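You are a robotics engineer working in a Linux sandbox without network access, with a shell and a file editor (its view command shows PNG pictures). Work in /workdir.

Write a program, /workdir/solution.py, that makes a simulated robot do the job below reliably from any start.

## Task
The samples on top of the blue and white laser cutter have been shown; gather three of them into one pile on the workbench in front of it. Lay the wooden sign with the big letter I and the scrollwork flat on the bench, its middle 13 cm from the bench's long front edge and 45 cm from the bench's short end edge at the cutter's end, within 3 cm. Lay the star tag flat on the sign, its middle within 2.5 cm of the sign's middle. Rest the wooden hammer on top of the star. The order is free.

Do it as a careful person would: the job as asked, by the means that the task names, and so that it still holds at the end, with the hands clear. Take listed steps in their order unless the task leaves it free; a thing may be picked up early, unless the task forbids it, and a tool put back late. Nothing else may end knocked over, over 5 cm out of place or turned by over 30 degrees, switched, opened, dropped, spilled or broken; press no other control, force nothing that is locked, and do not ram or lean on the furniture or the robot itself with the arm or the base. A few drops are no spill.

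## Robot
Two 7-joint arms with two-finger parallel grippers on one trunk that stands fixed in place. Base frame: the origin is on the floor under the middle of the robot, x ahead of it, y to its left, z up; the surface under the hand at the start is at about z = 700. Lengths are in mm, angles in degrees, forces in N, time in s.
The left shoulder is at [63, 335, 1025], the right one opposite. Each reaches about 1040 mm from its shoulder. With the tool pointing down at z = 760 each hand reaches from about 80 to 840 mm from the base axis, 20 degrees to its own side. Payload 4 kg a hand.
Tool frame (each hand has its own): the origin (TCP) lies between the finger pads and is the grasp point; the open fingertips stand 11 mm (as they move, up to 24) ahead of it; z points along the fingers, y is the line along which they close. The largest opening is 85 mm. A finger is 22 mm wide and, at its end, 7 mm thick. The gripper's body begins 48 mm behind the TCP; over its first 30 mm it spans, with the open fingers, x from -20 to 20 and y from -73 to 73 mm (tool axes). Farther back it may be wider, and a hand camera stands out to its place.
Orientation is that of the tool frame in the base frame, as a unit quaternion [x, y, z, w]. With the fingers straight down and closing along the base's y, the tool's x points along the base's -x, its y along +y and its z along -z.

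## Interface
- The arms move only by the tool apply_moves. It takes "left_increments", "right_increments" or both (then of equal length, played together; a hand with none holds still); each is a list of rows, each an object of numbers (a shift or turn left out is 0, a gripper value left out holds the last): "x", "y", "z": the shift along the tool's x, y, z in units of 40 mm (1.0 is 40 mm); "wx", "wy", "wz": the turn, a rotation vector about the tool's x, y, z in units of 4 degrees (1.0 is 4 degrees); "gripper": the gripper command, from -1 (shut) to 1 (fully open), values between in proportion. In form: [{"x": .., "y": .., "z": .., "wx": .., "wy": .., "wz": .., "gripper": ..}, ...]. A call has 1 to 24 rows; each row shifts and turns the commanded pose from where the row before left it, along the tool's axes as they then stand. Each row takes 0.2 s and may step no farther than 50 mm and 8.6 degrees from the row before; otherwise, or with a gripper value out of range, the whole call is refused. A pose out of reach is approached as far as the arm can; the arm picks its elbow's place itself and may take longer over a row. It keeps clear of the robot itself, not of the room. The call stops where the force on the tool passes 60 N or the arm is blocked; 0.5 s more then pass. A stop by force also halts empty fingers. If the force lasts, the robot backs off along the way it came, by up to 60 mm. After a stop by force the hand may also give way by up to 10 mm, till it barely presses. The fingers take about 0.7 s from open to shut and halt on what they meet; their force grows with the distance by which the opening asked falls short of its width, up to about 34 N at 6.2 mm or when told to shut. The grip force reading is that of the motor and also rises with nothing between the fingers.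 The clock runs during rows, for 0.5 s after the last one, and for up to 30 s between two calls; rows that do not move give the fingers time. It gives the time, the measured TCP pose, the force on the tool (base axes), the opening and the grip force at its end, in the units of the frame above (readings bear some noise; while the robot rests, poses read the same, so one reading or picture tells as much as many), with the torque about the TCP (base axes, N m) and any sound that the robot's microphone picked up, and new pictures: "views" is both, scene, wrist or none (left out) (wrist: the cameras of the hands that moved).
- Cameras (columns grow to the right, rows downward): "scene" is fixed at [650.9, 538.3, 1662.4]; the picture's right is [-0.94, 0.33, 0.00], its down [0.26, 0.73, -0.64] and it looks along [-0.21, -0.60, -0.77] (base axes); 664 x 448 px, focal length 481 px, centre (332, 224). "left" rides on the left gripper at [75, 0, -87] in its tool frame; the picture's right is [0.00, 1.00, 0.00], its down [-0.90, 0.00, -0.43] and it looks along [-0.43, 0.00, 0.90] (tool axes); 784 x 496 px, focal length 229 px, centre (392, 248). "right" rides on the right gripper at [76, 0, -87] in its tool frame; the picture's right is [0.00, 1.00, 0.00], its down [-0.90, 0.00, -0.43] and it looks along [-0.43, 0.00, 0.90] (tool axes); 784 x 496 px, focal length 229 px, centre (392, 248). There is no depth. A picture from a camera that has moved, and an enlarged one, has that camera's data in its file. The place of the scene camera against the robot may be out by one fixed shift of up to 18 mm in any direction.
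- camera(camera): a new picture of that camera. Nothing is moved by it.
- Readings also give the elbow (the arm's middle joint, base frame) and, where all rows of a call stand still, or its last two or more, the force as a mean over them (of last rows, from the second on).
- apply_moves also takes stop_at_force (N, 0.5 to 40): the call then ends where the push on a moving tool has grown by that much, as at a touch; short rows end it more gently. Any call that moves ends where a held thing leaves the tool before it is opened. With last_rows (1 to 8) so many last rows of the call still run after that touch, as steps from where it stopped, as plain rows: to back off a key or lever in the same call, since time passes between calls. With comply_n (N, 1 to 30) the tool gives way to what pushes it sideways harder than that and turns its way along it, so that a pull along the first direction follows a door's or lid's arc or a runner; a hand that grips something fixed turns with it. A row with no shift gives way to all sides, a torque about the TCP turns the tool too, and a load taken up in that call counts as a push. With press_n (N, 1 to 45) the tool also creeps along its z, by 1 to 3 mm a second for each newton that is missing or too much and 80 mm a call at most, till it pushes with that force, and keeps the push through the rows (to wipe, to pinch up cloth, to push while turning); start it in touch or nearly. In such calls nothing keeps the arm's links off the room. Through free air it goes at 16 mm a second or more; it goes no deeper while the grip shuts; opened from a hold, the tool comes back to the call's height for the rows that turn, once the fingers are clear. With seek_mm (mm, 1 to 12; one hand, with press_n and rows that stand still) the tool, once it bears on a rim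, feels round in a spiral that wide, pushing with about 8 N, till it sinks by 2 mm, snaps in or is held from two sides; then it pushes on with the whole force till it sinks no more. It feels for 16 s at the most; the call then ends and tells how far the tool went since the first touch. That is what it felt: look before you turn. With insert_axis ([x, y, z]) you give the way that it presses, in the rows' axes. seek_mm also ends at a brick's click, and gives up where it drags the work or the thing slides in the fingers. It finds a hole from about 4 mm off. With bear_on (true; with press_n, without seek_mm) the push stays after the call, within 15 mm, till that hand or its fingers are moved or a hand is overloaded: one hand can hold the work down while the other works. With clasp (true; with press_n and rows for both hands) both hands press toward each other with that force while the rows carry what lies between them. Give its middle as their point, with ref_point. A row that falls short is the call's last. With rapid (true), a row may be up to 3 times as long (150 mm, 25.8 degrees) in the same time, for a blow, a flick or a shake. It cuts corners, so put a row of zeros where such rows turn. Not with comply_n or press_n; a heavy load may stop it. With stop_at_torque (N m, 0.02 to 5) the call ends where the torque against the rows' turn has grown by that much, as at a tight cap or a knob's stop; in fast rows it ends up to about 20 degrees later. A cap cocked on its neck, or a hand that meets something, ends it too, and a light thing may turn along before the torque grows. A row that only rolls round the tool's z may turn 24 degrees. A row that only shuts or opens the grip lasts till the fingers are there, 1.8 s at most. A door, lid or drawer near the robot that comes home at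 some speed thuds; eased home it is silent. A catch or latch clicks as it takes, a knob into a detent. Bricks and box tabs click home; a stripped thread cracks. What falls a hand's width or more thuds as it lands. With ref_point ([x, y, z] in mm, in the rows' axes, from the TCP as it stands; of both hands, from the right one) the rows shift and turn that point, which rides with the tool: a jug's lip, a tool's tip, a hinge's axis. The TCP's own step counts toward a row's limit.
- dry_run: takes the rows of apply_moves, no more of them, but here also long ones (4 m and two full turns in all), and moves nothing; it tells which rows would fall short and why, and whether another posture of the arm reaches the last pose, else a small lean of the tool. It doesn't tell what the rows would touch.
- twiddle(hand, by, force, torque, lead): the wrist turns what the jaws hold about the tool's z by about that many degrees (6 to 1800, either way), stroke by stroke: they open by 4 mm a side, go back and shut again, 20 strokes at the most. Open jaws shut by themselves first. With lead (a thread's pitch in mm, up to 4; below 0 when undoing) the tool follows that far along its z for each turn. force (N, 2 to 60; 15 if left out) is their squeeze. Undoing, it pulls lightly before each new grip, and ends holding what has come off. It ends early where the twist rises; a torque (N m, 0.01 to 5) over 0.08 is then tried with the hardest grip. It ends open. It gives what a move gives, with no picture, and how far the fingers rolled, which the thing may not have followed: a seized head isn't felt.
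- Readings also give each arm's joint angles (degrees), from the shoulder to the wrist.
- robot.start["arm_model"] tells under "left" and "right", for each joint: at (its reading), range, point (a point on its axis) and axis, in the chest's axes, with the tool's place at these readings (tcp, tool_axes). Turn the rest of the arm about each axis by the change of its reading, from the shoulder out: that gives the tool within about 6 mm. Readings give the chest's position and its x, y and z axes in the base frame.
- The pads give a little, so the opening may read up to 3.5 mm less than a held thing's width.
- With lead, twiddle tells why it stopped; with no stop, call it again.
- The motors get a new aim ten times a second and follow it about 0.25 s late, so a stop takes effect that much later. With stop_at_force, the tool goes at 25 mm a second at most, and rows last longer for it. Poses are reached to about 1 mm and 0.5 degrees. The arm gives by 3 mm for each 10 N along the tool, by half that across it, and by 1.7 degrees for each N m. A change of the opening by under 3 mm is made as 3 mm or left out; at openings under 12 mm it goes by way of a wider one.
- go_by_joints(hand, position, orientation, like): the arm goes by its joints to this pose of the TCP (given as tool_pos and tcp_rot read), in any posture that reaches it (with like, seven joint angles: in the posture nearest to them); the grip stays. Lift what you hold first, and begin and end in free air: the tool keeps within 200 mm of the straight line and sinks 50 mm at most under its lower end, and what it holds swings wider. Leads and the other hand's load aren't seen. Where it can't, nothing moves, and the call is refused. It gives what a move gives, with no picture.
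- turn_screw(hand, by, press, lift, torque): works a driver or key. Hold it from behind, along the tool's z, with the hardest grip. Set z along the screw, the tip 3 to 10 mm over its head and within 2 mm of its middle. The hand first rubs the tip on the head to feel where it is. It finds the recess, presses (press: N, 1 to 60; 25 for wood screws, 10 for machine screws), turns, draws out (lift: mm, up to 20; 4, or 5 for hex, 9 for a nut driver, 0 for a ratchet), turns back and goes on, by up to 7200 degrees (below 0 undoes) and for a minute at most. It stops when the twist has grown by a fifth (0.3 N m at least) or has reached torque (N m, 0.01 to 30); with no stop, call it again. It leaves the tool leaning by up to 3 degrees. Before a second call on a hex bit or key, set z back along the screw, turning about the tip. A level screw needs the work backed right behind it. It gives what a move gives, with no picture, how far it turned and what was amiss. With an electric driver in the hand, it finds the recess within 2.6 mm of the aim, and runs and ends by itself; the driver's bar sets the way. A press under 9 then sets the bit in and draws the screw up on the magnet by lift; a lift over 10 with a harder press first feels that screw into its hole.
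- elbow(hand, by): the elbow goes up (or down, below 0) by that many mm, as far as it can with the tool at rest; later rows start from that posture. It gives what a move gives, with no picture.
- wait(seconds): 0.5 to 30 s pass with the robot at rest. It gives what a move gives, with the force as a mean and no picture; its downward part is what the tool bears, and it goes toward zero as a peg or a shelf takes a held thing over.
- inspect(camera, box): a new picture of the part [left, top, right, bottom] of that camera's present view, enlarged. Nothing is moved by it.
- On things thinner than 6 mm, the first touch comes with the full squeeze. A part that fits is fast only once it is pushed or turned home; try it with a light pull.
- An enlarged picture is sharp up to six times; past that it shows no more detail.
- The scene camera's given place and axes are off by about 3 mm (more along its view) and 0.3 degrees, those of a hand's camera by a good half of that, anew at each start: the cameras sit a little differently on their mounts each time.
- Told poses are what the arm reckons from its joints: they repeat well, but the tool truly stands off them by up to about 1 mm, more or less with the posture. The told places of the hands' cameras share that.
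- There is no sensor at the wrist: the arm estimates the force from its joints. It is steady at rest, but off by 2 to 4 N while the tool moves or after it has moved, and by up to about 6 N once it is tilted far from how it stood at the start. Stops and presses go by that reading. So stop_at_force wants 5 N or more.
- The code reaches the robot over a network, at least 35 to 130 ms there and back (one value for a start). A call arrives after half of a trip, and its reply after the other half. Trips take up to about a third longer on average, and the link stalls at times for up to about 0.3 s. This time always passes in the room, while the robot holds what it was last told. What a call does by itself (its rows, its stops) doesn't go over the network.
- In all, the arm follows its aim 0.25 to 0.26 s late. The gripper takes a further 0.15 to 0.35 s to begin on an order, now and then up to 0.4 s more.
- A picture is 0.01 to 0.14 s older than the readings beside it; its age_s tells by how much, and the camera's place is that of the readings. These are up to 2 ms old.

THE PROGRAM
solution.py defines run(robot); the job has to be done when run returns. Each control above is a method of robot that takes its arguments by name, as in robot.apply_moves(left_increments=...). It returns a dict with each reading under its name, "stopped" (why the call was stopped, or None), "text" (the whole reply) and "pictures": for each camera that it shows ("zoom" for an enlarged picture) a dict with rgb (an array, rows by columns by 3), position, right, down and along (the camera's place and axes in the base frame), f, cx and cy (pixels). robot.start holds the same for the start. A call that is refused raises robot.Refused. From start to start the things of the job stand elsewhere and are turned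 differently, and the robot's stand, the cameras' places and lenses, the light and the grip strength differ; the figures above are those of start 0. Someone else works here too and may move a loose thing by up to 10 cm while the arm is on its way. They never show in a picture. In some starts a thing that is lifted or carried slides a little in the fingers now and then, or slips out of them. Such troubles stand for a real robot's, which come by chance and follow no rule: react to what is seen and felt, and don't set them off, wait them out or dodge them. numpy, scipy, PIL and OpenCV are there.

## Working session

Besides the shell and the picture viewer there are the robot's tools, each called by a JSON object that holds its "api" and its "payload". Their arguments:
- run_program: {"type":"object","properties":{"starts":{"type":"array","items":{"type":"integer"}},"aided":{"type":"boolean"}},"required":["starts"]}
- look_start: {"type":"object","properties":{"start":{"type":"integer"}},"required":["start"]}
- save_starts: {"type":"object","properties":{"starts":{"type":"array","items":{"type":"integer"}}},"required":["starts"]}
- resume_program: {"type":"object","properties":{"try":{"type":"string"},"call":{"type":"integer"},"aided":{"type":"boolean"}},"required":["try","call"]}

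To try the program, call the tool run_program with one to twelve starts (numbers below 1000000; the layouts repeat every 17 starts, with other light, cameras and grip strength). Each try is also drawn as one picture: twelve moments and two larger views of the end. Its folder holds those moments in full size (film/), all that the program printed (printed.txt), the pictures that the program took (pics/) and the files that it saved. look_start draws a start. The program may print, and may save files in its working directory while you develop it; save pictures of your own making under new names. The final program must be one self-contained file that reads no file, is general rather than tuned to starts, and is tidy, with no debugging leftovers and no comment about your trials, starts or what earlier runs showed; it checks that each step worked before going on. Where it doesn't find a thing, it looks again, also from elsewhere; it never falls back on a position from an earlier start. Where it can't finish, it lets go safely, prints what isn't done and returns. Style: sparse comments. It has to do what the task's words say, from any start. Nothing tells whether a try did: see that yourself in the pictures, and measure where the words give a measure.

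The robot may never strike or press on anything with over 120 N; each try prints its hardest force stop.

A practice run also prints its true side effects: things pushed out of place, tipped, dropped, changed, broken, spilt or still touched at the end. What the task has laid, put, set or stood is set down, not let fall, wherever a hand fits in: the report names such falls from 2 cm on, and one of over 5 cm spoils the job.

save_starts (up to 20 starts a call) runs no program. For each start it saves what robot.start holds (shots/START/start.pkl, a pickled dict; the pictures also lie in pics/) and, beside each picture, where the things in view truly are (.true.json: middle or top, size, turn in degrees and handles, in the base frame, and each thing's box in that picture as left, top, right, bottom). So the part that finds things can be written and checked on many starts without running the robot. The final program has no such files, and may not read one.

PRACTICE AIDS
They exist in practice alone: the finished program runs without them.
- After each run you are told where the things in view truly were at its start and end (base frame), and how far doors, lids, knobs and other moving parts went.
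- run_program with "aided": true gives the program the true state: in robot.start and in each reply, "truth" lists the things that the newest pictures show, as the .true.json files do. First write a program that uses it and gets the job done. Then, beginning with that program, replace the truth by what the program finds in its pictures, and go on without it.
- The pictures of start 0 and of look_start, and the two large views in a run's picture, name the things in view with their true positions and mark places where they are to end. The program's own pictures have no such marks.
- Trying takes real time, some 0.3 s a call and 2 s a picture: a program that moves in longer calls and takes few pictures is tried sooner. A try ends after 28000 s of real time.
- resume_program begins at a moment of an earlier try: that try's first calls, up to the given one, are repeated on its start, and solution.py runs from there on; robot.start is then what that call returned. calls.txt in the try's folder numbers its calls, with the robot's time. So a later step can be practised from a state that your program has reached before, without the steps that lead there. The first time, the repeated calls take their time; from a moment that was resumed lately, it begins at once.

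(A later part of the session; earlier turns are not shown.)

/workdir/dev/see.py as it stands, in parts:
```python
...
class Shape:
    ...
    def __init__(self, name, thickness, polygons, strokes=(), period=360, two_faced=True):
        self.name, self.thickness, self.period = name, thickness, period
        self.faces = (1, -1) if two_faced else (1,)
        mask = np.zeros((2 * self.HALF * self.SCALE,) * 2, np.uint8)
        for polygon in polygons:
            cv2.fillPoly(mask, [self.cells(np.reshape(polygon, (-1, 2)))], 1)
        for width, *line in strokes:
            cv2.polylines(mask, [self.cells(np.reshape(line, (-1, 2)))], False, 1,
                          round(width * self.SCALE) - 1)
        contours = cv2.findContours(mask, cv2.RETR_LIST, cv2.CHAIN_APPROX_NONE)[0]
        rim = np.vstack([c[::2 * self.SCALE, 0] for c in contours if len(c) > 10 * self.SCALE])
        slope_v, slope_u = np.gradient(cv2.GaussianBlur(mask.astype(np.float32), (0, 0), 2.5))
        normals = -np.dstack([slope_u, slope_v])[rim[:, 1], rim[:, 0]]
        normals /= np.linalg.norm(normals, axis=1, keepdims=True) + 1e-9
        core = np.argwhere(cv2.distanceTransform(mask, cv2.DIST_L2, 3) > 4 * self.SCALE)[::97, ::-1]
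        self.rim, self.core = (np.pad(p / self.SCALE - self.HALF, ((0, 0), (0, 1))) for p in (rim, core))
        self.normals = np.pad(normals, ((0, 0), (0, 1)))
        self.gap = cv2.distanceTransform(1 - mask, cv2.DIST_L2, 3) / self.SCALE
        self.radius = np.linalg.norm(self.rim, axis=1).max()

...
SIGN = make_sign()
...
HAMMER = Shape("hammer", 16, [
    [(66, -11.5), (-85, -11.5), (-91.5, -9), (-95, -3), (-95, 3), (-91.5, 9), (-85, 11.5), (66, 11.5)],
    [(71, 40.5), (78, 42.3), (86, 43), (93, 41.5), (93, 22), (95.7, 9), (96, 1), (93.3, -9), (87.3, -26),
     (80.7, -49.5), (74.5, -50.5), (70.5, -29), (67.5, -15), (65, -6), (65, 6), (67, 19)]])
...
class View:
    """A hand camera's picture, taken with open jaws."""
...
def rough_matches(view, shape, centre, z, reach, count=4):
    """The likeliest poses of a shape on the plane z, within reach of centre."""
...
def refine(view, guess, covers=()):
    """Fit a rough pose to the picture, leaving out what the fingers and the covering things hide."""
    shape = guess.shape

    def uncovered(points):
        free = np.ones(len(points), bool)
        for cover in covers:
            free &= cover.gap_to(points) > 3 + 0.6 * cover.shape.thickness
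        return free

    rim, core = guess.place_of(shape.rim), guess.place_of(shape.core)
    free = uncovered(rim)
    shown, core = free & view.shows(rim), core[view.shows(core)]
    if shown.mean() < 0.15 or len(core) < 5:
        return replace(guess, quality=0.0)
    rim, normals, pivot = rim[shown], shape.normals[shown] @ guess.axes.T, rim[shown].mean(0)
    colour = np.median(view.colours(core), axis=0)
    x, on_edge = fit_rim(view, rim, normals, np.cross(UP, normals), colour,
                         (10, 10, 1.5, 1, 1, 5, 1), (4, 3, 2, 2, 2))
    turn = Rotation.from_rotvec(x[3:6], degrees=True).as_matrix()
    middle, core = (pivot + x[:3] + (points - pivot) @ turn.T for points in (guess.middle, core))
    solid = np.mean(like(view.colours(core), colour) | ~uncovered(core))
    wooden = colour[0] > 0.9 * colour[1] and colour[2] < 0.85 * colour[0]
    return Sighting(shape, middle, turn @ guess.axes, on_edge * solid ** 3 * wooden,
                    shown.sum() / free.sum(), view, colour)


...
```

```bash
cd /workdir && cat dev/act.py
```

```text
# ---------------------------------------------------------------- hands

OPEN = 85.0
SHOULDERS = {"left": np.array([63.0, 335.0, 1025.0]), "right": np.array([63.0, -335.0, 1025.0])}
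CAMERA_IN_TOOL = np.array([75.0, 0.0, -87.0])
UPPER_ARM, FOREARM, WRIST_TO_TCP = 421.0, 314.0, 310.0
ELBOW_UP = [-25, 25, 0, 70, 0, 85, 25]
ROBOT_FRONT, ROBOT_PLATE_TOP = 185.0, 890.0
# Balls that enclose the hand: middle in the tool frame, and radius.
HAND_HULL = np.array([(0, 45, 0, 15), (0, -45, 0, 15), (0, 50, -63, 30), (0, -50, -63, 30),
                      (75, 0, -87, 45), (0, 0, -170, 60), (0, 0, -310, 75)])


@dataclass
class Pose:
    """The camera's side faces yaw; the fingers point down, by lean toward yaw and by roll to its left."""
    tcp: np.ndarray
    yaw: float
    lean: float = 0.0
    roll: float = 0.0

    @property
    def axes(self):
        return Rotation.from_euler("ZYX", (self.yaw, -self.lean, 180 + self.roll), degrees=True).as_matrix()

    @property
    def wrist(self):
        return self.tcp - WRIST_TO_TCP * self.axes[:, 2]

    @property
    def hull(self):
        return self.tcp + HAND_HULL[:, :3] @ self.axes.T

    def shifted(self, shift):
        return replace(self, tcp=self.tcp + shift)

    def raised(self, rise):
        return self.shifted(rise * UP)

    def no_lower_than(self, z):
        return self.raised(max(0.0, z - self.tcp[2]))


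def tip_length(opening):
    return np.sqrt(57 ** 2 - (opening / 2 - 5.5) ** 2) - 32.3


def tip_depth(pose, opening):
    """How far below the TCP the lowest corner of the fingertips is."""
    x, y, z = np.abs(pose.axes[2])
    return 11 * x + (opening / 2 + 7) * y + tip_length(opening) * z


class Hand:
    def __init__(self, robot, side):
        self.robot, self.side, self.reply = robot, side, robot.start
        self.shoulder = SHOULDERS[side]
        self.rest = Pose(np.array([515.0, np.sign(self.shoulder[1]) * 545, 1080.0]), 0.0)
        error, quality = mount_error(robot.start["pictures"][side], self.pose.tcp, self.pose.axes)
        self.mount_error = error * (quality > 0.6)

    def reading(self, name):
        return np.asarray(self.reply[f"{self.side}_{name}"], float)

    @property
    def pose(self):
        yaw, pitch, roll = Rotation.from_quat(self.reading("tcp_rot")).as_euler("ZYX", degrees=True)
        return Pose(self.reading("tool_pos"), yaw, -pitch, wrap(roll - 180))

    @property
    def view(self):
        return View(self.reply["pictures"][self.side], self.mount_error)

    def twist(self, pose):
        return wrap(pose.yaw - azimuth(pose.wrist - self.shoulder))

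    def unwound_yaw(self, pose):
        """The yaw, counted so that the wrist never turns through its limit."""
        return azimuth(pose.wrist - self.shoulder) + self.twist(pose)

    @property
    def contorted(self):
        joints = self.reading("joint angles")
        return abs(joints[0]) > 110 or abs(joints[2]) > 60

    def is_at(self, pose, within=6):
        turn = Rotation.from_matrix(self.pose.axes.T @ pose.axes).magnitude()
        return np.linalg.norm(self.pose.tcp - pose.tcp) < within and np.degrees(turn) < 3

    def waypoints(self, path, step=35, turn=6.5):
        states = [np.array([*p.tcp, self.unwound_yaw(p), p.lean, p.roll]) for p in [self.pose, *path]]
        poses = []
        for a, b in zip(states, states[1:]):
            count = max(np.linalg.norm(b[:3] - a[:3]) / step, np.linalg.norm(b[3:] - a[3:]) / turn)
            if count > 1e-3:
                poses += [Pose(s[:3], *s[3:]) for s in np.linspace(a, b, int(count) + 2)[1:]]
        return poses or [path[-1]]

    def rows(self, poses):
        rows = []
        for p, q in zip([self.pose, *poses], poses):
            shift = p.axes.T @ (q.tcp - p.tcp) / 40
            spin = Rotation.from_matrix(p.axes.T @ q.axes).as_rotvec(degrees=True) / 4
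            rows.append(dict(zip(("x", "y", "z", "wx", "wy", "wz"), map(float, (*shift, *spin)))))
        return rows

    def play(self, rows, **options):
        self.reply = self.robot.apply_moves(**{f"{self.side}_increments": rows}, **options)
        return not self.reply["stopped"]

    def move(self, *path, step=35, turn=6.5, **options):
        """Go through the poses; False if the hand was stopped or keeps falling short."""
        poses = self.waypoints(path, step, turn)
        for first in range(0, len(poses), 24):
            part = poses[first:first + 24]
            end = part[-1]
            for _ in range(5):
                if not self.play(self.rows(part), **options):
                    return False
                if self.is_at(end):
                    break
                part = self.waypoints([end], step, turn)[:24]
            else:
                return False
        return True

    def touch_down(self, pose):
        """Feel downward for a support; True if the hand ends at about this pose."""
        for force in (5, 7, 9):
            touched = not self.move(pose.raised(-10), step=2, stop_at_force=force)
            if not touched or self.pose.tcp[2] < pose.tcp[2] + 6:
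                break
        return self.is_at(pose, 13)

    def swing_to_rest(self):
        """Go to the resting place by the joints, which leaves the elbow up."""
        orientation = Rotation.from_matrix(self.rest.axes).as_quat()
        with suppress(self.robot.Refused):
            self.reply = self.robot.go_by_joints(hand=self.side, position=self.rest.tcp.tolist(),
                                                 orientation=orientation.tolist(), like=ELBOW_UP)

    def can_follow(self, path):
        rows = self.rows(self.waypoints(path, 400, 50))
        try:
            reply = self.robot.dry_run(**{f"{self.side}_increments": rows[:24]})
        except self.robot.Refused:
            return False
        return "fall short" not in reply["text"]

    def set_jaws(self, opening):
        self.play([{"gripper": opening / OPEN * 2 - 1}])

    def holds(self, grip):
        return abs(self.reading("gripper_width") - grip.width) < grip.leeway and self.reading("grasp_force") > 3

    def photograph(self, pose):
        """Settle on the pose and take a picture there."""
        self.play(self.rows(self.waypoints([pose])[:1]) + [{}], views="wrist")
        return self.view


# ---------------------------------------------------------------- grips

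@dataclass(frozen=True)
class Grip:
    point: tuple    # middle of the fingertips on the thing
    turn: float     # the hand's yaw against the thing's
    width: float
    leeway: float
    opening: float
    squeeze: float  # the opening asked for when holding
    rise: float     # from touching the ground to where the jaws close
    leans: tuple    # the best first
    rolls: tuple = (0,)
    cost: float = 0.0


GRIPS = {
    # Beside the long stem of the I, between the scrolls and the serif.
    SIGN: [Grip((57, 0.8), 0, 27, 5, 40, 20, -2, (15, 20, 25, 30, 35, 40, 45)),
           Grip((41.5, 0.8), 180, 27, 5, 40, 20, -2, (20, 25, 30), cost=2),
           Grip((57, 0.8), 180, 27, 5, 40, 20, -2, (-10, -15), cost=3)],
    # Across the two notches behind a tip.
    STAR: [Grip(tuple(-10.5 * heading(turn)[:2]), turn, 80.5, 3.5, OPEN, 74, -2, (30, 25, 35))
           for turn in range(0, 360, 72)],
    # The handle at the balance point, or else the head.
    HAMMER: [Grip((25, 0), turn, 23, 5, 50, 0, 5, (0, 10, 20, 30), (0, 6, -6, 12, -12)) for turn in (0, 180)]
    + [Grip((81, 30), turn, 23, 6, 50, 0, 5, (10, 20, 30, 40), cost=5) for turn in (90, 270)],
}


def grasp_pose(seen, grip, lean, roll=0.0):
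    """Where the open fingertips touch the ground beside the thing."""
    pose = Pose(seen.place_of((*grip.point, 0)), azimuth(seen.axes @ heading(grip.turn)), lean, roll)
    tcp = pose.tcp - tip_length(grip.width) * pose.axes[:, 2]
    ground = pose.tcp[2] - seen.shape.thickness
    return replace(pose, tcp=at_height(tcp, ground + tip_depth(pose, grip.opening)))


def footing_cost(seen, grip):
    """Fingertips must not come down on a red control, and had better not on another sample."""
    forward = seen.axes @ heading(grip.turn)
    tips = [seen.place_of((*grip.point, 0)) - 9 * forward + side * (grip.opening / 2 + 5) * np.cross(UP, forward)
            for side in (1, -1)]
    grid = plane_grid(np.min(tips, axis=0) - 35, np.max(tips, axis=0) + 35, seen.middle[2], 2.5)
    distance = np.min([np.linalg.norm(grid - tip, axis=2) for tip in tips], axis=0)
    colours, beside = seen.view.colours(grid), seen.view.shows(grid) & (seen.gap_to(grid) > 3)
    red, green, blue = np.moveaxis(colours, 2, 0)
    control = beside & (red > 100) & (red > 2.2 * green) & (green < 1.5 * blue + 10)
    nearness = 1 - distance[control].min(initial=35) / 35
    return 20 * nearness ** 2 + 4 * (beside & like(colours, seen.colour))[distance < 6].mean()


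def free_side(seen):
    """The direction away from the samples that lie against this one."""
    grid = plane_grid(seen.middle - 120, seen.middle + 120, seen.middle[2], 3.0)
    gap, offset = seen.gap_to(grid), grid - seen.middle
    crowd = like(seen.view.colours(grid), seen.colour) & seen.view.shows(grid) & (gap > 5) & (gap < 25)
    push = -(offset[crowd] / (np.linalg.norm(offset[crowd], axis=1) * gap[crowd])[:, None]).sum(0)
    return push / max(np.linalg.norm(push), 1.0)


@dataclass
class Plan:
    hand: Hand
    grip: Grip
    lean: float
    roll: float
    target: Sighting

    def pick_pose(self, seen):
        return grasp_pose(seen, self.grip, self.lean, self.roll)

    def check_pose(self, seen):
        """Just over the grasp, set back so that the camera sees half of the thing."""
        pose = self.pick_pose(seen)
        forward = heading(pose.yaw)
        pose = pose.shifted(-forward * max(0.0, (pose.tcp - seen.middle) @ forward + 20))
        return pose.raised(28 + seen.shape.thickness)

    @property
    def place_pose(self):
        return grasp_pose(self.target, self.grip, self.lean).raised(self.grip.rise + 2)


# ---------------------------------------------------------------- the job

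class Job:
    MAX_STEPS = 30
    FOUND, RECOGNISED = 0.42, 0.35

    def __init__(self, robot):
        self.hands = [Hand(robot, side) for side in SHOULDERS]
        self.active = self.hands[0]
        self.bench, self.top = None, NOMINAL_BENCH_Z + CUTTER_HEIGHT
        self.known, self.last_place, self.set_down = {}, {}, set()
        self.misses, self.stops = Counter(), 0

    # -- getting about

    @property
    def bench_z(self):
        return self.top - CUTTER_HEIGHT

    def over_cutter(self, point):
        return self.bench.coordinates(point)[0] > self.bench.cutter_front

    def ground_under(self, point):
        return at_height(point, self.top if self.over_cutter(point) else self.bench_z)

    def in_lane(self, pose):
        """Whether the hand is down between the robot and the cutter."""
        return pose.tcp[2] < self.top + 40 and not self.over_cutter(pose.tcp)

    def room(self, pose):
        """The gap between the hand and the cutter or the robot's stand."""
        balls = pose.hull
        to_cutter = np.maximum(self.bench.cutter_front - self.bench.coordinates(balls)[0], balls[:, 2] - self.top)
        to_robot = np.maximum(balls[:, 0] - ROBOT_FRONT, balls[:, 2] - ROBOT_PLATE_TOP)
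        return (np.minimum(to_cutter, to_robot) - HAND_HULL[:, 3]).min()

    def strain(self, hand, pose):
        """How awkward a pose is for an arm; infinite if it is out of reach or too near an obstacle."""
        arm = pose.wrist - hand.shoulder
        reach, twist = np.linalg.norm(arm), abs(hand.twist(pose))
        room = self.room(pose) if pose.tcp[2] < self.top + 40 else np.inf
        if not 290 < reach < 722 or twist > 150 or room < 0:
            return np.inf
        # With the upper arm near upright, the arm tends to swing round into a contorted posture.
        upright = max(0, FOREARM + 80 - np.linalg.norm(arm - UPPER_ARM * UP))
        return (max(0, reach - 680) / 15 + max(0, 370 - reach) / 20 + upright / 20 + (twist / 120) ** 2
                + max(0, 40 - room) / 20)

    def lane_mouth(self, pose, load=None):
        """The pose over the lane, as far out from the robot as the hand and its load can pass the cutter."""
        depth = (self.bench.coordinates(pose.hull)[0] + HAND_HULL[:, 3]).max()
        if load:
            depth = max(depth, self.bench.coordinates(load.middle)[0] + load.shape.radius)
        return pose.shifted((self.bench.cutter_front - 30 - depth) * self.bench.inward)

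    def route(self, hand, pose):
        """The way of an empty hand."""
        ends = hand.pose, pose
        if all(map(self.in_lane, ends)):
            level = max(self.bench_z + 90, *(end.tcp[2] for end in ends))
            direct = [*(end.no_lower_than(level) for end in ends), pose]
            if min(map(self.room, hand.waypoints(direct))) > 5:
                return direct
        above = [self.lane_mouth(replace(end, lean=0.0, roll=0.0)) if self.in_lane(end) else end for end in ends]
        return [*(end.no_lower_than(self.top + 70) for end in above), pose]

    def travel(self, hand, pose):
        arrived = hand.move(*self.route(hand, pose))
        if hand.reply["stopped"]:
            self.stops += 1
            if self.stops > 2:
                raise Unfinished(f"the {hand.side} arm keeps being stopped: {hand.reply['stopped']}")
        return arrived

    def park(self, hand):
        if hand.is_at(hand.rest) and not hand.contorted:
            return
        if not self.travel(hand, hand.rest) and hand.pose.tcp[2] < self.top + 60:
            raise Unfinished(f"the {hand.side} arm cannot be withdrawn")
        hand.swing_to_rest()

    def choose(self, options):
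        """The cheapest of (cost, hand, path, result) that the arm can follow, with the other arm parked."""
        options = [option for option in options if np.isfinite(option[0])]
        options.sort(key=lambda option: option[0] + 1.5 * (option[1] is not self.active))
        for hand in dict.fromkeys(option[1] for option in options):
            for other in self.hands:
                if other is not hand or other.contorted:
                    self.park(other)
            self.active = hand
            own = [option for option in options if option[1] is hand]
            for _, _, path, result in own[:6] + own[6:90:6]:
                if hand.can_follow(path()):
                    return result
        return None

    # -- looking

    def look(self, spot, distance=250, unlike=None):
        """A picture of the spot from above, if any arm gets there; from another side than the view unlike."""
        options = []
        for hand, yaw, lean in product(self.hands, range(-120, 121, 15), (10, 20, 30, 40)):
            pose = Pose(spot, yaw, lean)
            pose = pose.shifted(-pose.axes @ (CAMERA_IN_TOOL + (0, 0, distance)))
            cost = self.strain(hand, pose) + lean / 20 + abs(wrap(yaw - hand.pose.yaw)) / 90
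            if unlike is not None:
                cost += 5 * max(0.0, unlike.axes[:, 0] @ pose.axes[:, 1] - 0.4)
            if pose.tcp[2] > self.ground_under(pose.tcp)[2] + 60:
                options.append((cost, hand, lambda hand=hand, pose=pose: self.route(hand, pose), pose))
        pose = self.choose(options)
        return self.active.photograph(pose) if pose and self.travel(self.active, pose) else None

    def measure_room(self):
        """Find the bench's edges and the cutter's height; gives the pictures taken of the cutter's top."""
        views = [hand.view for hand in self.hands]
        for hand in reversed(self.hands):
            hand.swing_to_rest()
        for x, y, yaw in (400, 300, 0), (420, 150, -90), (400, 350, 90), (450, 450, -45):
            if not self.bench_from(views):
                pose = Pose(np.array([x, y, 1200.0]), yaw, 10)
                self.park(self.hands[1])
                self.travel(self.hands[0], pose)
                views = [self.hands[0].photograph(pose)]
        self.bench = self.bench_from(views)
        if self.bench is None:
            raise Unfinished("the bench's edges were not found")
        middle = at_height(self.bench.point(self.bench.cutter_front + 160, FROM_END_EDGE), self.top)
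        pair = [self.look(middle + shift * self.bench.along, 320) for shift in (-130, 130)]
        if None in pair:
            raise Unfinished("the cutter's top cannot be looked at")
        self.top = surface_height(*pair, middle - (130, 250, 0), middle + (130, 250, 0),
                                  self.top + np.arange(-60, 61, 5)) - 4
        self.bench = self.bench_from(views) or self.bench
        return pair

    def bench_from(self, views):
        found = [bench for bench in (measure_bench(view, self.bench_z) for view in views) if bench]
        if found and apart(found[0].corner, found[-1].corner) < 25:
            return replace(found[0], corner=np.mean([bench.corner for bench in found], axis=0),
                           bare_depth=np.mean([bench.bare_depth for bench in found]))
        return found[0] if found else None

    def covers(self, shape):
        return [self.known[later] for later in PILE[PILE.index(shape) + 1:] if later in self.known]

    def search(self, view, shape):
        """The thing, wherever the picture shows most of it on the cutter or on the bench."""
        found = []
        for level, reach in (self.top, (220, 350)), (self.bench_z, (200, 350)):
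            on_top = level == self.top
            depth = self.bench.cutter_front + 180 if on_top else self.bench.cutter_front / 2
            centre = self.bench.point(depth, self.bench.coordinates(view.eye)[1])
            if view.eye[2] > level + 120:
                found.append(detect(view, shape, centre, level, reach, self.covers(shape)))
        found = [seen for seen in found if seen.quality > self.FOUND and seen.shown > 0.7]
        return max(found, key=lambda seen: seen.quality * seen.shown, default=None)

    def recognise(self, view, expected):
        """The thing, if the picture shows it at or near where it is expected."""
        shape, covers = expected.shape, self.covers(expected.shape)
        same = refine(view, refine(view, expected, covers), covers)
        near = detect(view, shape, expected.middle, expected.base, 30, covers)
        seen = near if near.quality * near.shown > same.quality * same.shown + 0.05 else same
        return seen if seen.quality > self.RECOGNISED and seen.shown > 0.45 else None

    def forget(self, shape, place):
        self.known.pop(shape, None)
        self.set_down.discard(shape)
        self.last_place[shape] = place

    def find(self, shape):
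        """Look where the thing last was, then over the cutter's top and the bench, then from other sides."""
        front = self.bench.cutter_front
        spots = [self.ground_under(self.bench.point(depth, FROM_END_EDGE + shift))
                 for depth in (front + 150, front / 2) for shift in (0, -250, 250)]
        if shape in self.last_place:
            last = self.ground_under(self.last_place[shape])
            spots = [last] + sorted(spots, key=lambda spot: apart(spot, last))
        views = {}
        for distance, (index, spot) in product((260, 330), enumerate(spots)):
            view = views[index] = self.look(spot, distance, views.get(index))
            seen = view and self.search(view, shape)
            if seen:
                self.known[shape] = seen
                return
        raise Unfinished(f"the {shape.name} was not found")

    def review(self, spot):
        """Look again at the things near a spot on the bench; those not seen there count as lost."""
        pending = [shape for shape in reversed(PILE)
                   if shape in self.known and apart(self.known[shape].middle, spot) < 120]
        view = None
        for _ in range(3):
            view = pending and self.look(at_height(spot, self.bench_z), 230, view)
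            for shape in list(pending) if view else ():
                seen = self.recognise(view, self.known[shape])
                if seen:
                    self.known[shape] = seen
                    pending.remove(shape)
        for shape in pending:
            self.forget(shape, self.known[shape].middle)

    # -- what goes where

    @property
    def goal(self):
        return at_height(self.bench.point(FROM_FRONT_EDGE, FROM_END_EDGE), self.bench_z)

    def in_place(self, shape):
        """Whether the thing and those under it were set down and seen where they belong."""
        pile = PILE[:PILE.index(shape) + 1]
        if not all(part in self.known and part in self.set_down for part in pile):
            return False
        seen = self.known[shape]
        if shape is SIGN:
            return apart(seen.middle, self.goal) < 20
        if shape is STAR:
            return self.in_place(SIGN) and apart(seen.middle, self.known[SIGN].middle) < 13
        return self.in_place(STAR) and apart(seen.place_of((22, 0, 0)), self.known[STAR].middle) < 28

    def targets(self, shape, aside):
        """The poses in which the thing may be set down, each with a cost."""
        def lying(place, yaw, anchor=(0, 0, 0)):
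            axes = about_z(yaw) * (1, np.sign(np.linalg.det(self.known[shape].axes)), 1)
            return Sighting(shape, place + shape.thickness * UP - axes @ anchor, axes)

        def overhang(target):
            depth = self.bench.coordinates(target.place_of(shape.rim))[0]
            return max(0.0, depth.max() + 10 - self.bench.bare_depth)

        yaws = range(0, 360, 12)
        if aside:
            spots = [self.goal + shift * self.bench.along for shift in (230, -230, 340, 450)]
            others = [seen for seen in self.known.values() if seen.shape is not shape]
            return [(lying(spot, yaw), overhang(lying(spot, yaw)) / 5) for spot in spots for yaw in yaws
                    if all(apart(spot, seen.middle) > shape.radius + seen.shape.radius for seen in others)]
        if shape is SIGN:
            overhangs = [min(overhang(lying(self.goal, yaw)), 10) for yaw in yaws]
            return [(lying(self.goal - over * self.bench.inward, yaw), over / 5) for yaw, over in zip(yaws, overhangs)]
        if shape is STAR:
            return [(lying(at_height(self.known[SIGN].middle, self.bench_z + 3), yaw), 0.0) for yaw in yaws]
        star = self.known[STAR]
        return [(lying(at_height(star.middle, self.bench_z + 6), star.yaw + turn, (15, 0, 0)),
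                 abs(wrap(turn - 36, 72)) / 12) for turn in yaws]

    def blocker(self, shape):
        """The uppermost later thing that lies on this one or on the pile's place."""
        mine = self.known[shape]
        for seen in reversed(self.covers(shape)):
            on_it = mine.gap_to(seen.place_of(seen.shape.rim)).min() < 2 and seen.middle[2] > mine.middle[2] - 20
            if not self.over_cutter(seen.middle) and (
                    on_it or apart(seen.middle, self.goal) < seen.shape.radius + SIGN.radius + 10):
                return seen.shape
        return None

    # -- moving a thing

    def carry_route(self, seen, plan):
        """From the grasp to just over the target, with the thing clear of the robot and the cutter."""
        def mid_lane(pose, middle):
            cutter = self.bench.point(self.bench.cutter_front, FROM_END_EDGE)[0]
            x = np.clip(middle[0], ROBOT_FRONT + seen.shape.radius + 45, cutter - seen.shape.radius - 30)
            return pose.shifted((x - middle[0], 0, 0))

        lifted, end = plan.pick_pose(seen).raised(50), plan.place_pose
        if self.over_cutter(seen.middle):
            via = self.lane_mouth(end, plan.target).no_lower_than(lifted.tcp[2])
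        else:
            via = mid_lane(lifted, seen.middle)
        return [lifted, via, mid_lane(end, plan.target.middle).raised(50), end.raised(18)]

    def plan(self, seen, targets):
        options = []
        for hand, grip in product(self.hands, GRIPS[seen.shape]):
            fixed = grip.cost + footing_cost(seen, grip) + self.misses[hand, grip]
            for rank, lean in enumerate(grip.leans):
                ends = [(self.strain(hand, grasp_pose(target, grip, lean)) + cost, target) for target, cost in targets]
                for roll in grip.rolls:
                    pick = grasp_pose(seen, grip, lean, roll)
                    start = fixed + 0.6 * rank + abs(roll) / 4 + self.strain(hand, pick.raised(35))
                    for end, target in ends if np.isfinite(start) else ():
                        plan = Plan(hand, grip, lean, roll, target)
                        cost = start + end + abs(wrap(target.yaw - seen.yaw)) / 200
                        options.append((cost, hand, lambda plan=plan: self.whole_route(seen, plan), plan))
        return self.choose(options)

    def whole_route(self, seen, plan):
        return [*self.route(plan.hand, plan.check_pose(seen)), plan.pick_pose(seen),
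                *self.carry_route(seen, plan), plan.place_pose]

    def pick(self, plan, seen):
        """Feel for the ground beside the thing and close the jaws; True if they hold it."""
        hand, grip, pose = plan.hand, plan.grip, plan.pick_pose(seen)
        hand.set_jaws(grip.opening)
        if not hand.move(pose.raised(22 + seen.shape.thickness)):
            return False
        if hand.move(pose.raised(12), stop_at_force=8):
            hand.move(pose.raised(12))
        if not hand.touch_down(pose):
            return False
        hand.move(hand.pose.raised(grip.rise))
        hand.set_jaws(grip.squeeze)
        return hand.holds(grip)

    def carry(self, plan, seen, away):
        """Slide the thing free and take it over its target; False if it did not get there."""
        hand = plan.hand
        freed = hand.pose.shifted(6 * away + UP * max(1, 1 - plan.grip.rise))
        lifted, *onward = self.carry_route(seen, plan)
        return (hand.move(freed, step=4) and hand.move(lifted.shifted(6 * away), step=10) and hand.holds(plan.grip)
                and hand.move(*onward, step=28) and hand.holds(plan.grip))

    def put_down(self, plan):
        """Lower the thing; True if it has come to rest on its target."""
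        hand, pose = plan.hand, plan.place_pose
        hand.move(pose.raised(18))
        if not hand.touch_down(pose):
            return False
        hand.move(hand.pose.raised(0.8))
        return True

    def let_go(self, hand, grip):
        hand.set_jaws(grip.opening)
        hand.move(hand.pose.raised(30), step=15)
        hand.set_jaws(OPEN)

    def transfer(self, shape, aside):
        """One attempt at moving a thing; what came of it is left in known and set_down."""
        earlier = self.known[shape]
        plan = self.plan(earlier, self.targets(shape, aside))
        if plan is None:
            raise Unfinished(f"no arm can take the {shape.name} where it lies")
        hand, pose = plan.hand, plan.check_pose(earlier)
        if not self.travel(hand, pose.raised(30)):
            self.misses[hand, plan.grip] += 1
            self.park(hand)
            return
        seen = hand.move(pose, stop_at_force=12) and self.recognise(hand.photograph(pose), earlier)
        if not seen or apart(seen.middle, earlier.middle) > 15 or abs(wrap(seen.yaw - earlier.yaw, shape.period)) > 12:
            self.forget(shape, earlier.middle)
            return
        turn = seen.yaw - earlier.yaw
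        seen = replace(seen, axes=about_z(wrap(turn, shape.period) - turn) @ seen.axes)
        self.set_down.discard(shape)
        if not self.pick(plan, seen):
            self.misses[hand, plan.grip] += 1
            self.let_go(hand, plan.grip)
            self.forget(shape, seen.middle)
            return
        placed = self.carry(plan, seen, free_side(earlier)) and self.put_down(plan)
        if placed:
            self.known[shape] = plan.target
            self.set_down.add(shape)
        else:
            self.forget(shape, hand.pose.tcp)
            if hand.holds(plan.grip):
                self.lower_and_release(hand)
        self.let_go(hand, plan.grip)
        if placed:
            self.review(plan.target.middle)

    def lower_and_release(self, hand):
        """Set whatever the hand holds down where it is."""
        pose = hand.pose
        if hand.reading("gripper_width") < OPEN - 2 and hand.reading("grasp_force") > 3:
            hand.move(replace(pose, tcp=at_height(pose.tcp, self.bench_z)), step=5, stop_at_force=6)
        hand.set_jaws(min(OPEN, float(hand.reading("gripper_width")) + 15))

    def work(self):
        views = self.measure_room()
        for shape in reversed(PILE):
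            found = [seen for seen in (self.search(view, shape) for view in views) if seen]
            if found:
                self.known[shape] = max(found, key=lambda seen: seen.quality * seen.shown)
        for _ in range(self.MAX_STEPS):
            shape = next((shape for shape in PILE if not self.in_place(shape)), None)
            if shape is None:
                return
            if shape not in self.known:
                self.find(shape)
            blocker = self.blocker(shape)
            # What has only fallen onto the pile's place is taken off, to be laid there properly.
            fallen = shape not in self.set_down and apart(self.known[shape].middle, self.goal) < 55
            self.transfer(blocker or shape, aside=bool(blocker or fallen))
        raise Unfinished("too many attempts")

    def withdraw(self):
        for hand in self.hands:
            if hand.reading("gripper_width") < OPEN - 2:
                self.lower_and_release(hand)
            self.park(hand)


def run(robot):
    job = Job(robot)
    for stage in (job.work, job.withdraw):
        try:
            stage()
        except (Unfinished, robot.Refused) as reason:
            print(f"Stopped: {reason}")
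    missing = [shape.name for shape in PILE if not job.in_place(shape)]
    print(f"Not done: {', '.join(missing)} not in place." if missing else "The pile is complete.")
```

```bash
cd /workdir && cat dev/t4.py dev/wrap.py dev/exp4.py dev/mk.sh dev/ev.sh; ls runs/016_start17 runs/016_start17/pics runs/016_start29/pics; sh dev/ev.sh runs/016_start17 | head -80
```

```text
import sys,json,numpy as np,cv2
sys.path.insert(0,'dev')
from see import *
def load(p,me=(0,0,0)):
    d=json.load(open(p.replace('.png','.json'))); d['rgb']=cv2.imread(p)[...,::-1]
    return View(d,np.array(me,float))
def overlay(v,s,box=None,k=3):
    im=cv2.resize(np.clip(v.rgb[...,::-1],0,255).astype(np.uint8),None,fx=k,fy=k,interpolation=cv2.INTER_CUBIC)
    raw=im.copy()
    px=(v.project(s.place_of(s.shape.rim))+.5)*k
    for p in px: cv2.circle(im,tuple(np.round(p).astype(int)),1,(0,255,0),-1)
    lo=np.maximum(px.min(0).astype(int)-30,0); hi=px.max(0).astype(int)+30
    return np.hstack([raw[lo[1]:hi[1],lo[0]:hi[0]],im[lo[1]:hi[1],lo[0]:hi[0]]])
if __name__=='__main__':
    for n in ('040','052','036'):
        v=load(f'runs/016_start17/pics/{n}_left.png',(0.1,1.4,1.4))
        for g in rough_matches(v,SIGN,np.array([400,v.eye[1],0]),706,(200,350)):
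            s=refine(v,g); print(n,g.middle.round(),round(g.yaw),round(np.linalg.det(g.axes)),round(g.quality,2),'->',s.middle.round(1),round(s.quality,2),round(s.shown,2),s.colour)
        s=refine(v,Sighting(SIGN,np.array([358,-21,703.]),about_z(3)));print('true',s.quality,s.middle)
        if n=='040': cv2.imwrite('view/a.png',overlay(v,s,k=4))


# ================================================================ practice logging (not part of the program)
import json as _json, traceback as _tb
_S = dict(n=0, truth={}, t=0, log=[])
class _Proxy:
    def __init__(s, r):
        s._r = r; s.start = r.start; s.Refused = r.Refused; s._note('start', {}, r.start)
    def _note(s, name, k, rep):
        tr = rep.get('truth')
        if tr:
            for t in (tr['things'] if isinstance(tr, dict) else tr):
                for key in ('sign', 'star', 'hammer'):
                    if t['name'] in ('monogram sign', 'star tag', 'wooden hammer') and key in t['name']: _S['truth'][key] = (t['centre'], t['yaw'], t['tilt'], _S['n'])
        _S['t'] = rep.get('t', _S['t'])
        if rep.get('pictures'): _S['log'].append(dict(n=_S['n'], cams=list(rep['pictures']), truth=dict(_S['truth'])))
        if name in ('apply_moves','go_by_joints','elbow'):
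            h = 'left' if 'left_increments' in k or k.get('hand') == 'left' else 'right'
            _S.setdefault('tr', []).append('%d %.1f %s p%s q%s w%.1f g%.1f F%s %s' % (_S['n'], rep['t'], h[0], rep[h+'_tool_pos'], np.round(rep[h+'_joint angles']).astype(int), rep[h+'_gripper_width'], rep[h+'_grasp_force'], rep[h+'_wrist_force'], (rep['stopped'] or '')[:90]))
        if rep.get('stopped') and 'stop_at_force' not in k: _p('  STOP', rep['stopped'][:150])
        if name == 'dry_run' and 'fall short' in rep['text']: _p('  dry:', rep['text'][:160].replace('\n', ' '))
    def __getattr__(s, name):
        f = getattr(s._r, name)
        def g(**k):
            _S['n'] += 1
            try: rep = f(**k)
            except s.Refused as e:
                _p('  REFUSED', name, str(e)[:200]); raise
            s._note(name, k, rep); return rep
        return g
_OUT = []
def _p(*a): _OUT.append(' '.join(map(str, ('%3d %5.1f' % (_S['n'], _S['t']), *a))))
def _d(s):
    if not s: return 'None'
    o = '%s %s yaw %.1f f%d q %.2f/%.2f' % (s.shape.name, s.middle.round(1), s.yaw, np.sign(np.linalg.det(s.axes)), s.quality, s.shown)
    t = _S['truth'].get(s.shape.name)
    return o + (' T %s %s %s' % t[:3] if t and t[3] == _S['n'] else '')
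def _hs(h): return 'p %s w %.1f g %.1f F %s' % (h.pose.tcp.round(1), h.reading('gripper_width'), h.reading('grasp_force'), h.reading('wrist_force'))
_ORIG = {}
def _hook(cls, name, show):
    f = _ORIG[name] = getattr(cls, name)
    def g(*a, **k):
        r = f(*a, **k); _p(name, show(r, *a, **k)); return r
    setattr(cls, name, g)
_hook(Job, 'measure_room', lambda r, j: 'top %.1f goal %s front %.0f bare %.0f mounts %s' % (j.top, j.goal.round(1), j.bench.cutter_front, j.bench.bare_depth, [h.mount_error.round(1) for h in j.hands]))
_hook(Job, 'look', lambda r, j, spot, *a, **k: '%s %s yaw %.0f lean %.0f' % (spot.round(), j.active.side, j.active.pose.yaw, j.active.pose.lean))
_hook(Job, 'search', lambda r, j, v, s: s.name + ': ' + _d(r))
_hook(Job, 'recognise', lambda r, j, v, e: _d(r) + (' d %s' % (r.middle - e.middle).round(1) if r else ' ' + e.shape.name))
_hook(Job, 'plan', lambda r, j, s, t: r and '%s %s turn %d lean %d roll %d pickyaw %.0f placeyaw %.0f target %s away %s' % (s.shape.name, r.hand.side, r.grip.turn, r.lean, r.roll, r.pick_pose(s).yaw, r.place_pose.yaw, r.target.middle.round(1), free_side(s).round(1)[:2]))
_hook(Job, 'pick', lambda r, j, p, s: '%s %s off %s' % (r, _hs(p.hand), (p.hand.pose.tcp - p.pick_pose(s).tcp).round(1)))
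_hook(Job, 'carry', lambda r, j, p, *a: '%s %s' % (r, _hs(p.hand)))
_hook(Job, 'put_down', lambda r, j, p: '%s %s off %s' % (r, _hs(p.hand), (p.hand.pose.tcp - p.place_pose.tcp).round(1)))
_hook(Hand, 'swing_to_rest', lambda r, h: '%s q %s' % (h.side, h.reading('joint angles').round()))
np.set_printoptions(suppress=True)
_choose = Job.choose
def _ch(j, options):
    best = {}
    for o in options:
        if o[0] < best.get(o[1].side, (1e9,))[0]: best[o[1].side] = o
    _p('  options', [(k, round(float(o[0]), 1), (o[3].grip.turn, o[3].lean) if isinstance(o[3], Plan) else (o[3].yaw, o[3].lean)) for k, o in best.items()])
    return _choose(j, options)
Job.choose = _ch
_run = run
def run(robot):
    try: _run(_Proxy(robot))
    except Exception: print('CRASH', _tb.format_exc()[-500:])
    _json.dump(_S['log'], open('log.json', 'w')); open('events.txt', 'w').write('\n'.join(_OUT) + '\n'); open('trace.txt', 'w').write('\n'.join(_S.get('tr', [])))

# forced drops for testing the recovery
_carry = _ORIG['carry']; _dropped = set(); _play = Hand.play
def _c(j, plan, seen, away):
    if seen.shape in _dropped or not j.over_cutter(seen.middle): return _carry(j, plan, seen, away)
    _dropped.add(seen.shape)
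    rng = np.random.default_rng(int(abs(j.hands[0].mount_error).sum() * 1000) + len(_dropped))
    off = rng.uniform(-60, 45)
    local = plan.pick_pose(seen).axes.T @ (seen.middle - plan.pick_pose(seen).tcp)
    def play(h, rows, **o):
        p, A = h.pose.tcp.copy(), h.pose.axes
        for i, r in enumerate(rows):
            p = p + A @ np.array([r.get(k, 0) for k in 'xyz']) * 40
            A = A @ Rotation.from_rotvec(np.array([r.get(k, 0) for k in ('wx', 'wy', 'wz')]) * 4, degrees=True).as_matrix()
            if len(rows) > 8 and j.bench.coordinates(p + A @ local)[0] < j.bench.cutter_front + off:
                rows = rows[:i + 4]; rows[max(0, i - 2)]['gripper'] = min(1, (plan.grip.width + 10) / OPEN * 2 - 1)
                _play(h, rows, **o); _p('FORCED DROP', seen.shape.name, round(off)); return False
        return _play(h, rows, **o)
    Hand.play = play
    try: return _carry(j, plan, seen, away)
    finally: Hand.play = _play
Job.carry = _c
cd /workdir; cat dev/see.py dev/act.py dev/wrap.py > solution.py; python3 -c "import solution" && rm -rf __pycache__
for d in "$@"; do echo $d; grep -v -e ' search .*None' -e ' look ' -e options -e swing_to -e ' carry True' -e 'recognise s' -e 'recognise h' -e 'pick True' -e 'put_down True' $d/events.txt | cut -c1-140; done
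runs/016_start17:
calls.txt
events.txt
film
film.png
log.json
pics
printed.txt
solution.py
trace.txt

runs/016_start17/pics:
000_left.json
000_left.png
000_right.json
000_right.png
000_scene.json
000_scene.png
007_left.json
007_left.png
011_left.json
011_left.png
016_left.json
016_left.png
036_left.json
036_left.png
040_left.json
040_left.png
044_left.json
044_left.png
048_left.json
048_left.png
052_left.json
052_left.png
056_left.json
056_left.png
060_left.json
060_left.png
064_left.json
064_left.png
067_left.json
067_left.png
071_left.json
071_left.png
086_right.json
086_right.png
090_right.json
090_right.png
093_right.json
093_right.png
097_right.json
097_right.png

runs/016_start29/pics:
000_left.json
000_left.png
000_right.json
000_right.png
000_scene.json
000_scene.png
007_left.json
007_left.png
011_left.json
011_left.png
016_left.json
016_left.png
020_left.json
020_left.png
025_left.json
025_left.png
045_left.json
045_left.png
050_left.json
050_left.png
074_left.json
074_left.png
079_left.json
079_left.png
101_left.json
101_left.png
106_left.json
106_left.png
125_left.json
125_left.png
128_left.json
128_left.png
131_left.json
131_left.png
136_left.json
136_left.png
157_left.json
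157_left.png
162_left.json
162_left.png
180_left.json
180_left.png
183_left.json
183_left.png
187_left.json
187_left.png
190_left.json
190_left.png
197_left.json
197_left.png
219_left.json
219_left.png
runs/016_start17
  8  22.6 measure_room top 953.0 goal [363.3  94.  703. ] front 349 bare 231 mounts [array([0.1, 1.4, 1.4]), array([-0.4, -0.2,  1.6])]
  8  22.6 search hammer: hammer [693.2 226.1 969. ] yaw 28.7 f1 q 0.79/1.00 T [700.0, 221.0, 959.0] 29.0 0
  8  22.6 search hammer: hammer [694.1 222.3 969.1] yaw 28.8 f1 q 0.84/1.00 T [700.0, 221.0, 959.0] 29.0 0
  8  22.6 search star: star [ 643.4 -216.6  956. ] yaw -5.2 f1 q 0.70/1.00 T [651.0, -224.0, 951.0] -90.0 0
  8  22.6 search sign: sign [716.7  50.3 955.3] yaw 0.2 f1 q 0.81/1.00 T [719.0, 49.0, 951.0] -90.0 0
  8  22.6 search sign: sign [716.8  47.8 955.1] yaw 0.0 f1 q 0.69/1.00 T [719.0, 49.0, 951.0] -90.0 0
  9  22.6 plan sign left turn 0 lean 25 roll 0 pickyaw 0 placeyaw 36 target [363.3  94.  706. ] away [-0.1  1. ]
 22  49.1 FORCED DROP sign -39
 58 111.2   dry: right hand would fall short: row 3, 4 (row 3: joint 4 at its end (1 is at the shoulder); short by 74.0 mm and 3.0 degrees; 
 59 111.2   dry: right hand would fall short: row 3 (row 3: joint 4 at its end (1 is at the shoulder); short by 57.0 mm and 4.0 degrees; ano
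 60 111.2   dry: right hand would fall short: row 2 (row 2: joint 4 at its end (1 is at the shoulder); short by 48.0 mm and 4.0 degrees; ano
 61 111.2   dry: right hand would fall short: row 2 (row 2: joint 4 at its end (1 is at the shoulder); short by 39.0 mm and 4.0 degrees; ano
 62 111.2   dry: right hand would fall short: row 3, 4 (row 3: joint 4 at its end (1 is at the shoulder); short by 89.0 mm and 2.0 degrees; 
 63 111.2   dry: right hand would fall short: row 3 (row 3: joint 4 at its end (1 is at the shoulder); short by 53.0 mm and 2.0 degrees; ano
 64 111.2   dry: right hand would fall short: row 2 (row 2: joint 4 at its end (1 is at the shoulder); short by 26.0 mm and 2.0 degrees; ano
```

View /workdir/runs/016_start17/pics/040_left.png

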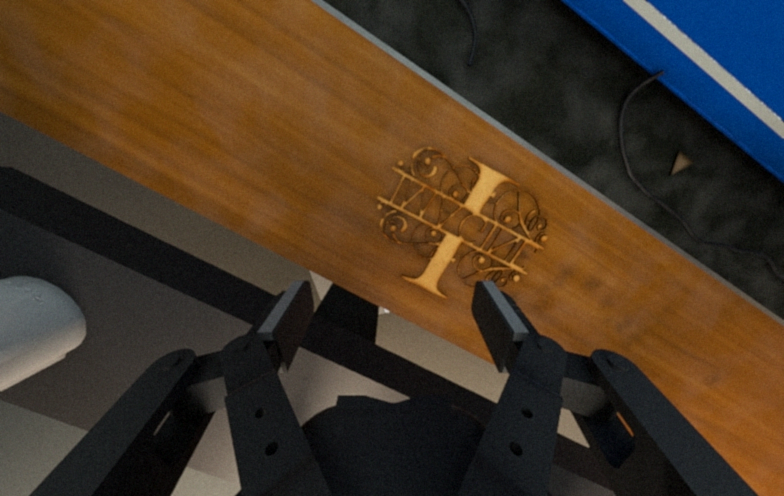

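```bash
cd /workdir && python3 - <<'E'
import re
s=open('dev/see.py').read()
s=s.replace("""        for width, *line in strokes:
""","""        off_broad = cv2.distanceTransform(1 - mask, cv2.DIST_L2, 3) / self.SCALE
        for width, *line in strokes:
""")
s=s.replace("""        self.normals = np.pad(normals, ((0, 0), (0, 1)))
""","""        self.normals = np.pad(normals, ((0, 0), (0, 1)))
        self.broad = off_broad[rim[:, 1], rim[:, 0]] < 0.5
""")
s=s.replace("""    free = uncovered(rim)
    shown,""","""    # On the back, the thin strokes are scorched dark and tell nothing.
    telling = shape.broad | (np.linalg.det(guess.axes) > 0)
    free = uncovered(rim) & telling
    shown,""")
open('dev/see2.py','w').write(s)
E
cat > dev/t5.py <<'E'
import sys,json,glob,numpy as np,cv2
sys.path.insert(0,'dev')
from see2 import *
def load(p,me=(0,0,0)):
    d=json.load(open(p.replace('.png','.json'))); d['rgb']=cv2.imread(p)[...,::-1]
    return View(d,np.array(me,float))
print(SIGN.broad.mean(),HAMMER.broad.mean())
for run,me in (('016_start17',(0.1,1.4,1.4)),('016_start29',(0,0,0))):
  for p in sorted(glob.glob(f'runs/{run}/pics/*_left.png'))[1:]:
    v=load(p,me); o=[]
    for z,c in ((706,400),(955,740)):
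      if v.eye[2]<z+120: continue
      for g in rough_matches(v,SIGN,np.array([c,v.eye[1],0]),z,(200,350)):
        s=refine(v,g)
        if s.quality>0.25 and s.shown>.6: o.append('%s y%d f%d q%.2f/%.2f'%(s.middle.round().astype(int),s.yaw,np.sign(np.linalg.det(s.axes)),s.quality,s.shown))
    print(p[-12:-9],' | '.join(o))
E
time python3 dev/t5.py
```

```text
0.29038652130822595 1.0
007 [717  50 954] y0 f1 q0.83/1.00 | [691  50 955] y-179 f-1 q0.27/1.00 | [717  52 955] y0 f-1 q0.83/1.00
011 [717  48 954] y0 f1 q0.70/1.00 | [691  48 955] y-179 f-1 q0.27/1.00 | [717  49 954] y0 f-1 q0.81/1.00
016 [719  48 954] y0 f1 q0.63/0.77 | [719  50 954] y0 f-1 q0.63/0.84
036 [358 -21 705] y-177 f-1 q0.71/0.79 | [383 -19 706] y3 f1 q0.26/0.73
040 [356 -21 706] y-176 f-1 q0.73/1.00 | [382 -19 706] y3 f1 q0.31/0.92 | [382 -32 706] y3 f-1 q0.38/0.96
044 
048 
052 [357 -21 706] y-176 f-1 q0.78/0.95 | [382 -19 706] y3 f1 q0.29/0.99 | [382 -18 706] y3 f-1 q0.63/0.97
056 
060 
064 [357 -17 706] y-176 f-1 q0.61/1.00
067 [357 -16 706] y-176 f-1 q0.66/0.75 | [383 -15 706] y3 f1 q0.27/0.60
071 [360 -15 706] y-177 f-1 q0.43/1.00
007 [656  87 955] y0 f1 q0.79/1.00 | [656  89 955] y0 f-1 q0.78/1.00
011 [655  86 955] y0 f1 q0.80/1.00 | [630  85 955] y-179 f-1 q0.28/1.00 | [655  88 955] y0 f-1 q0.81/1.00
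016 [650 172 955] y0 f1 q0.75/0.88 | [625 172 955] y179 f-1 q0.60/0.78 | [650 173 955] y0 f-1 q0.74/0.82
020 [650 172 955] y0 f1 q0.77/1.00 | [624 172 955] y179 f-1 q0.26/1.00 | [650 174 955] y0 f-1 q0.80/1.00
025 [650 172 954] y0 f1 q0.73/0.80 | [650 174 954] y0 f-1 q0.76/0.87
045 [276  76 706] y160 f-1 q0.82/0.97 | [300  68 706] y-19 f1 q0.47/0.98 | [277  78 706] y160 f1 q0.31/0.95 | [301  69 706] y-19 f-1 q0.62/1.00
050 
074 [ 311 -137  705] y154 f-1 q0.76/0.97 | [ 334 -148  706] y-25 f1 q0.33/0.97 | [ 312 -135  706] y154 f1 q0.27/0.98 | [ 335 -146  706] y-25 f-1 q0.46/0.98
079 
101 [312  95 705] y154 f-1 q0.77/0.98 | [335  84 705] y-25 f1 q0.43/0.99 | [312  97 706] y154 f1 q0.27/1.00
106 
125 [314  92 705] y154 f-1 q0.78/0.61 | [337  81 706] y-25 f1 q0.48/0.63
128 
131 
136 
157 [311  95 706] y154 f-1 q0.38/0.98 | [334  84 706] y-25 f1 q0.26/0.99
162 
180 [314  94 706] y154 f-1 q0.43/0.98 | [337  83 706] y-25 f1 q0.26/1.00
183 [313  94 706] y154 f-1 q0.42/1.00
187 
190 [336  86 706] y-25 f1 q0.31/0.60
197 
219 [312  94 706] y154 f-1 q0.31/1.00
real	0m34.952s
user	1m3.656s
sys	0m0.330s
```

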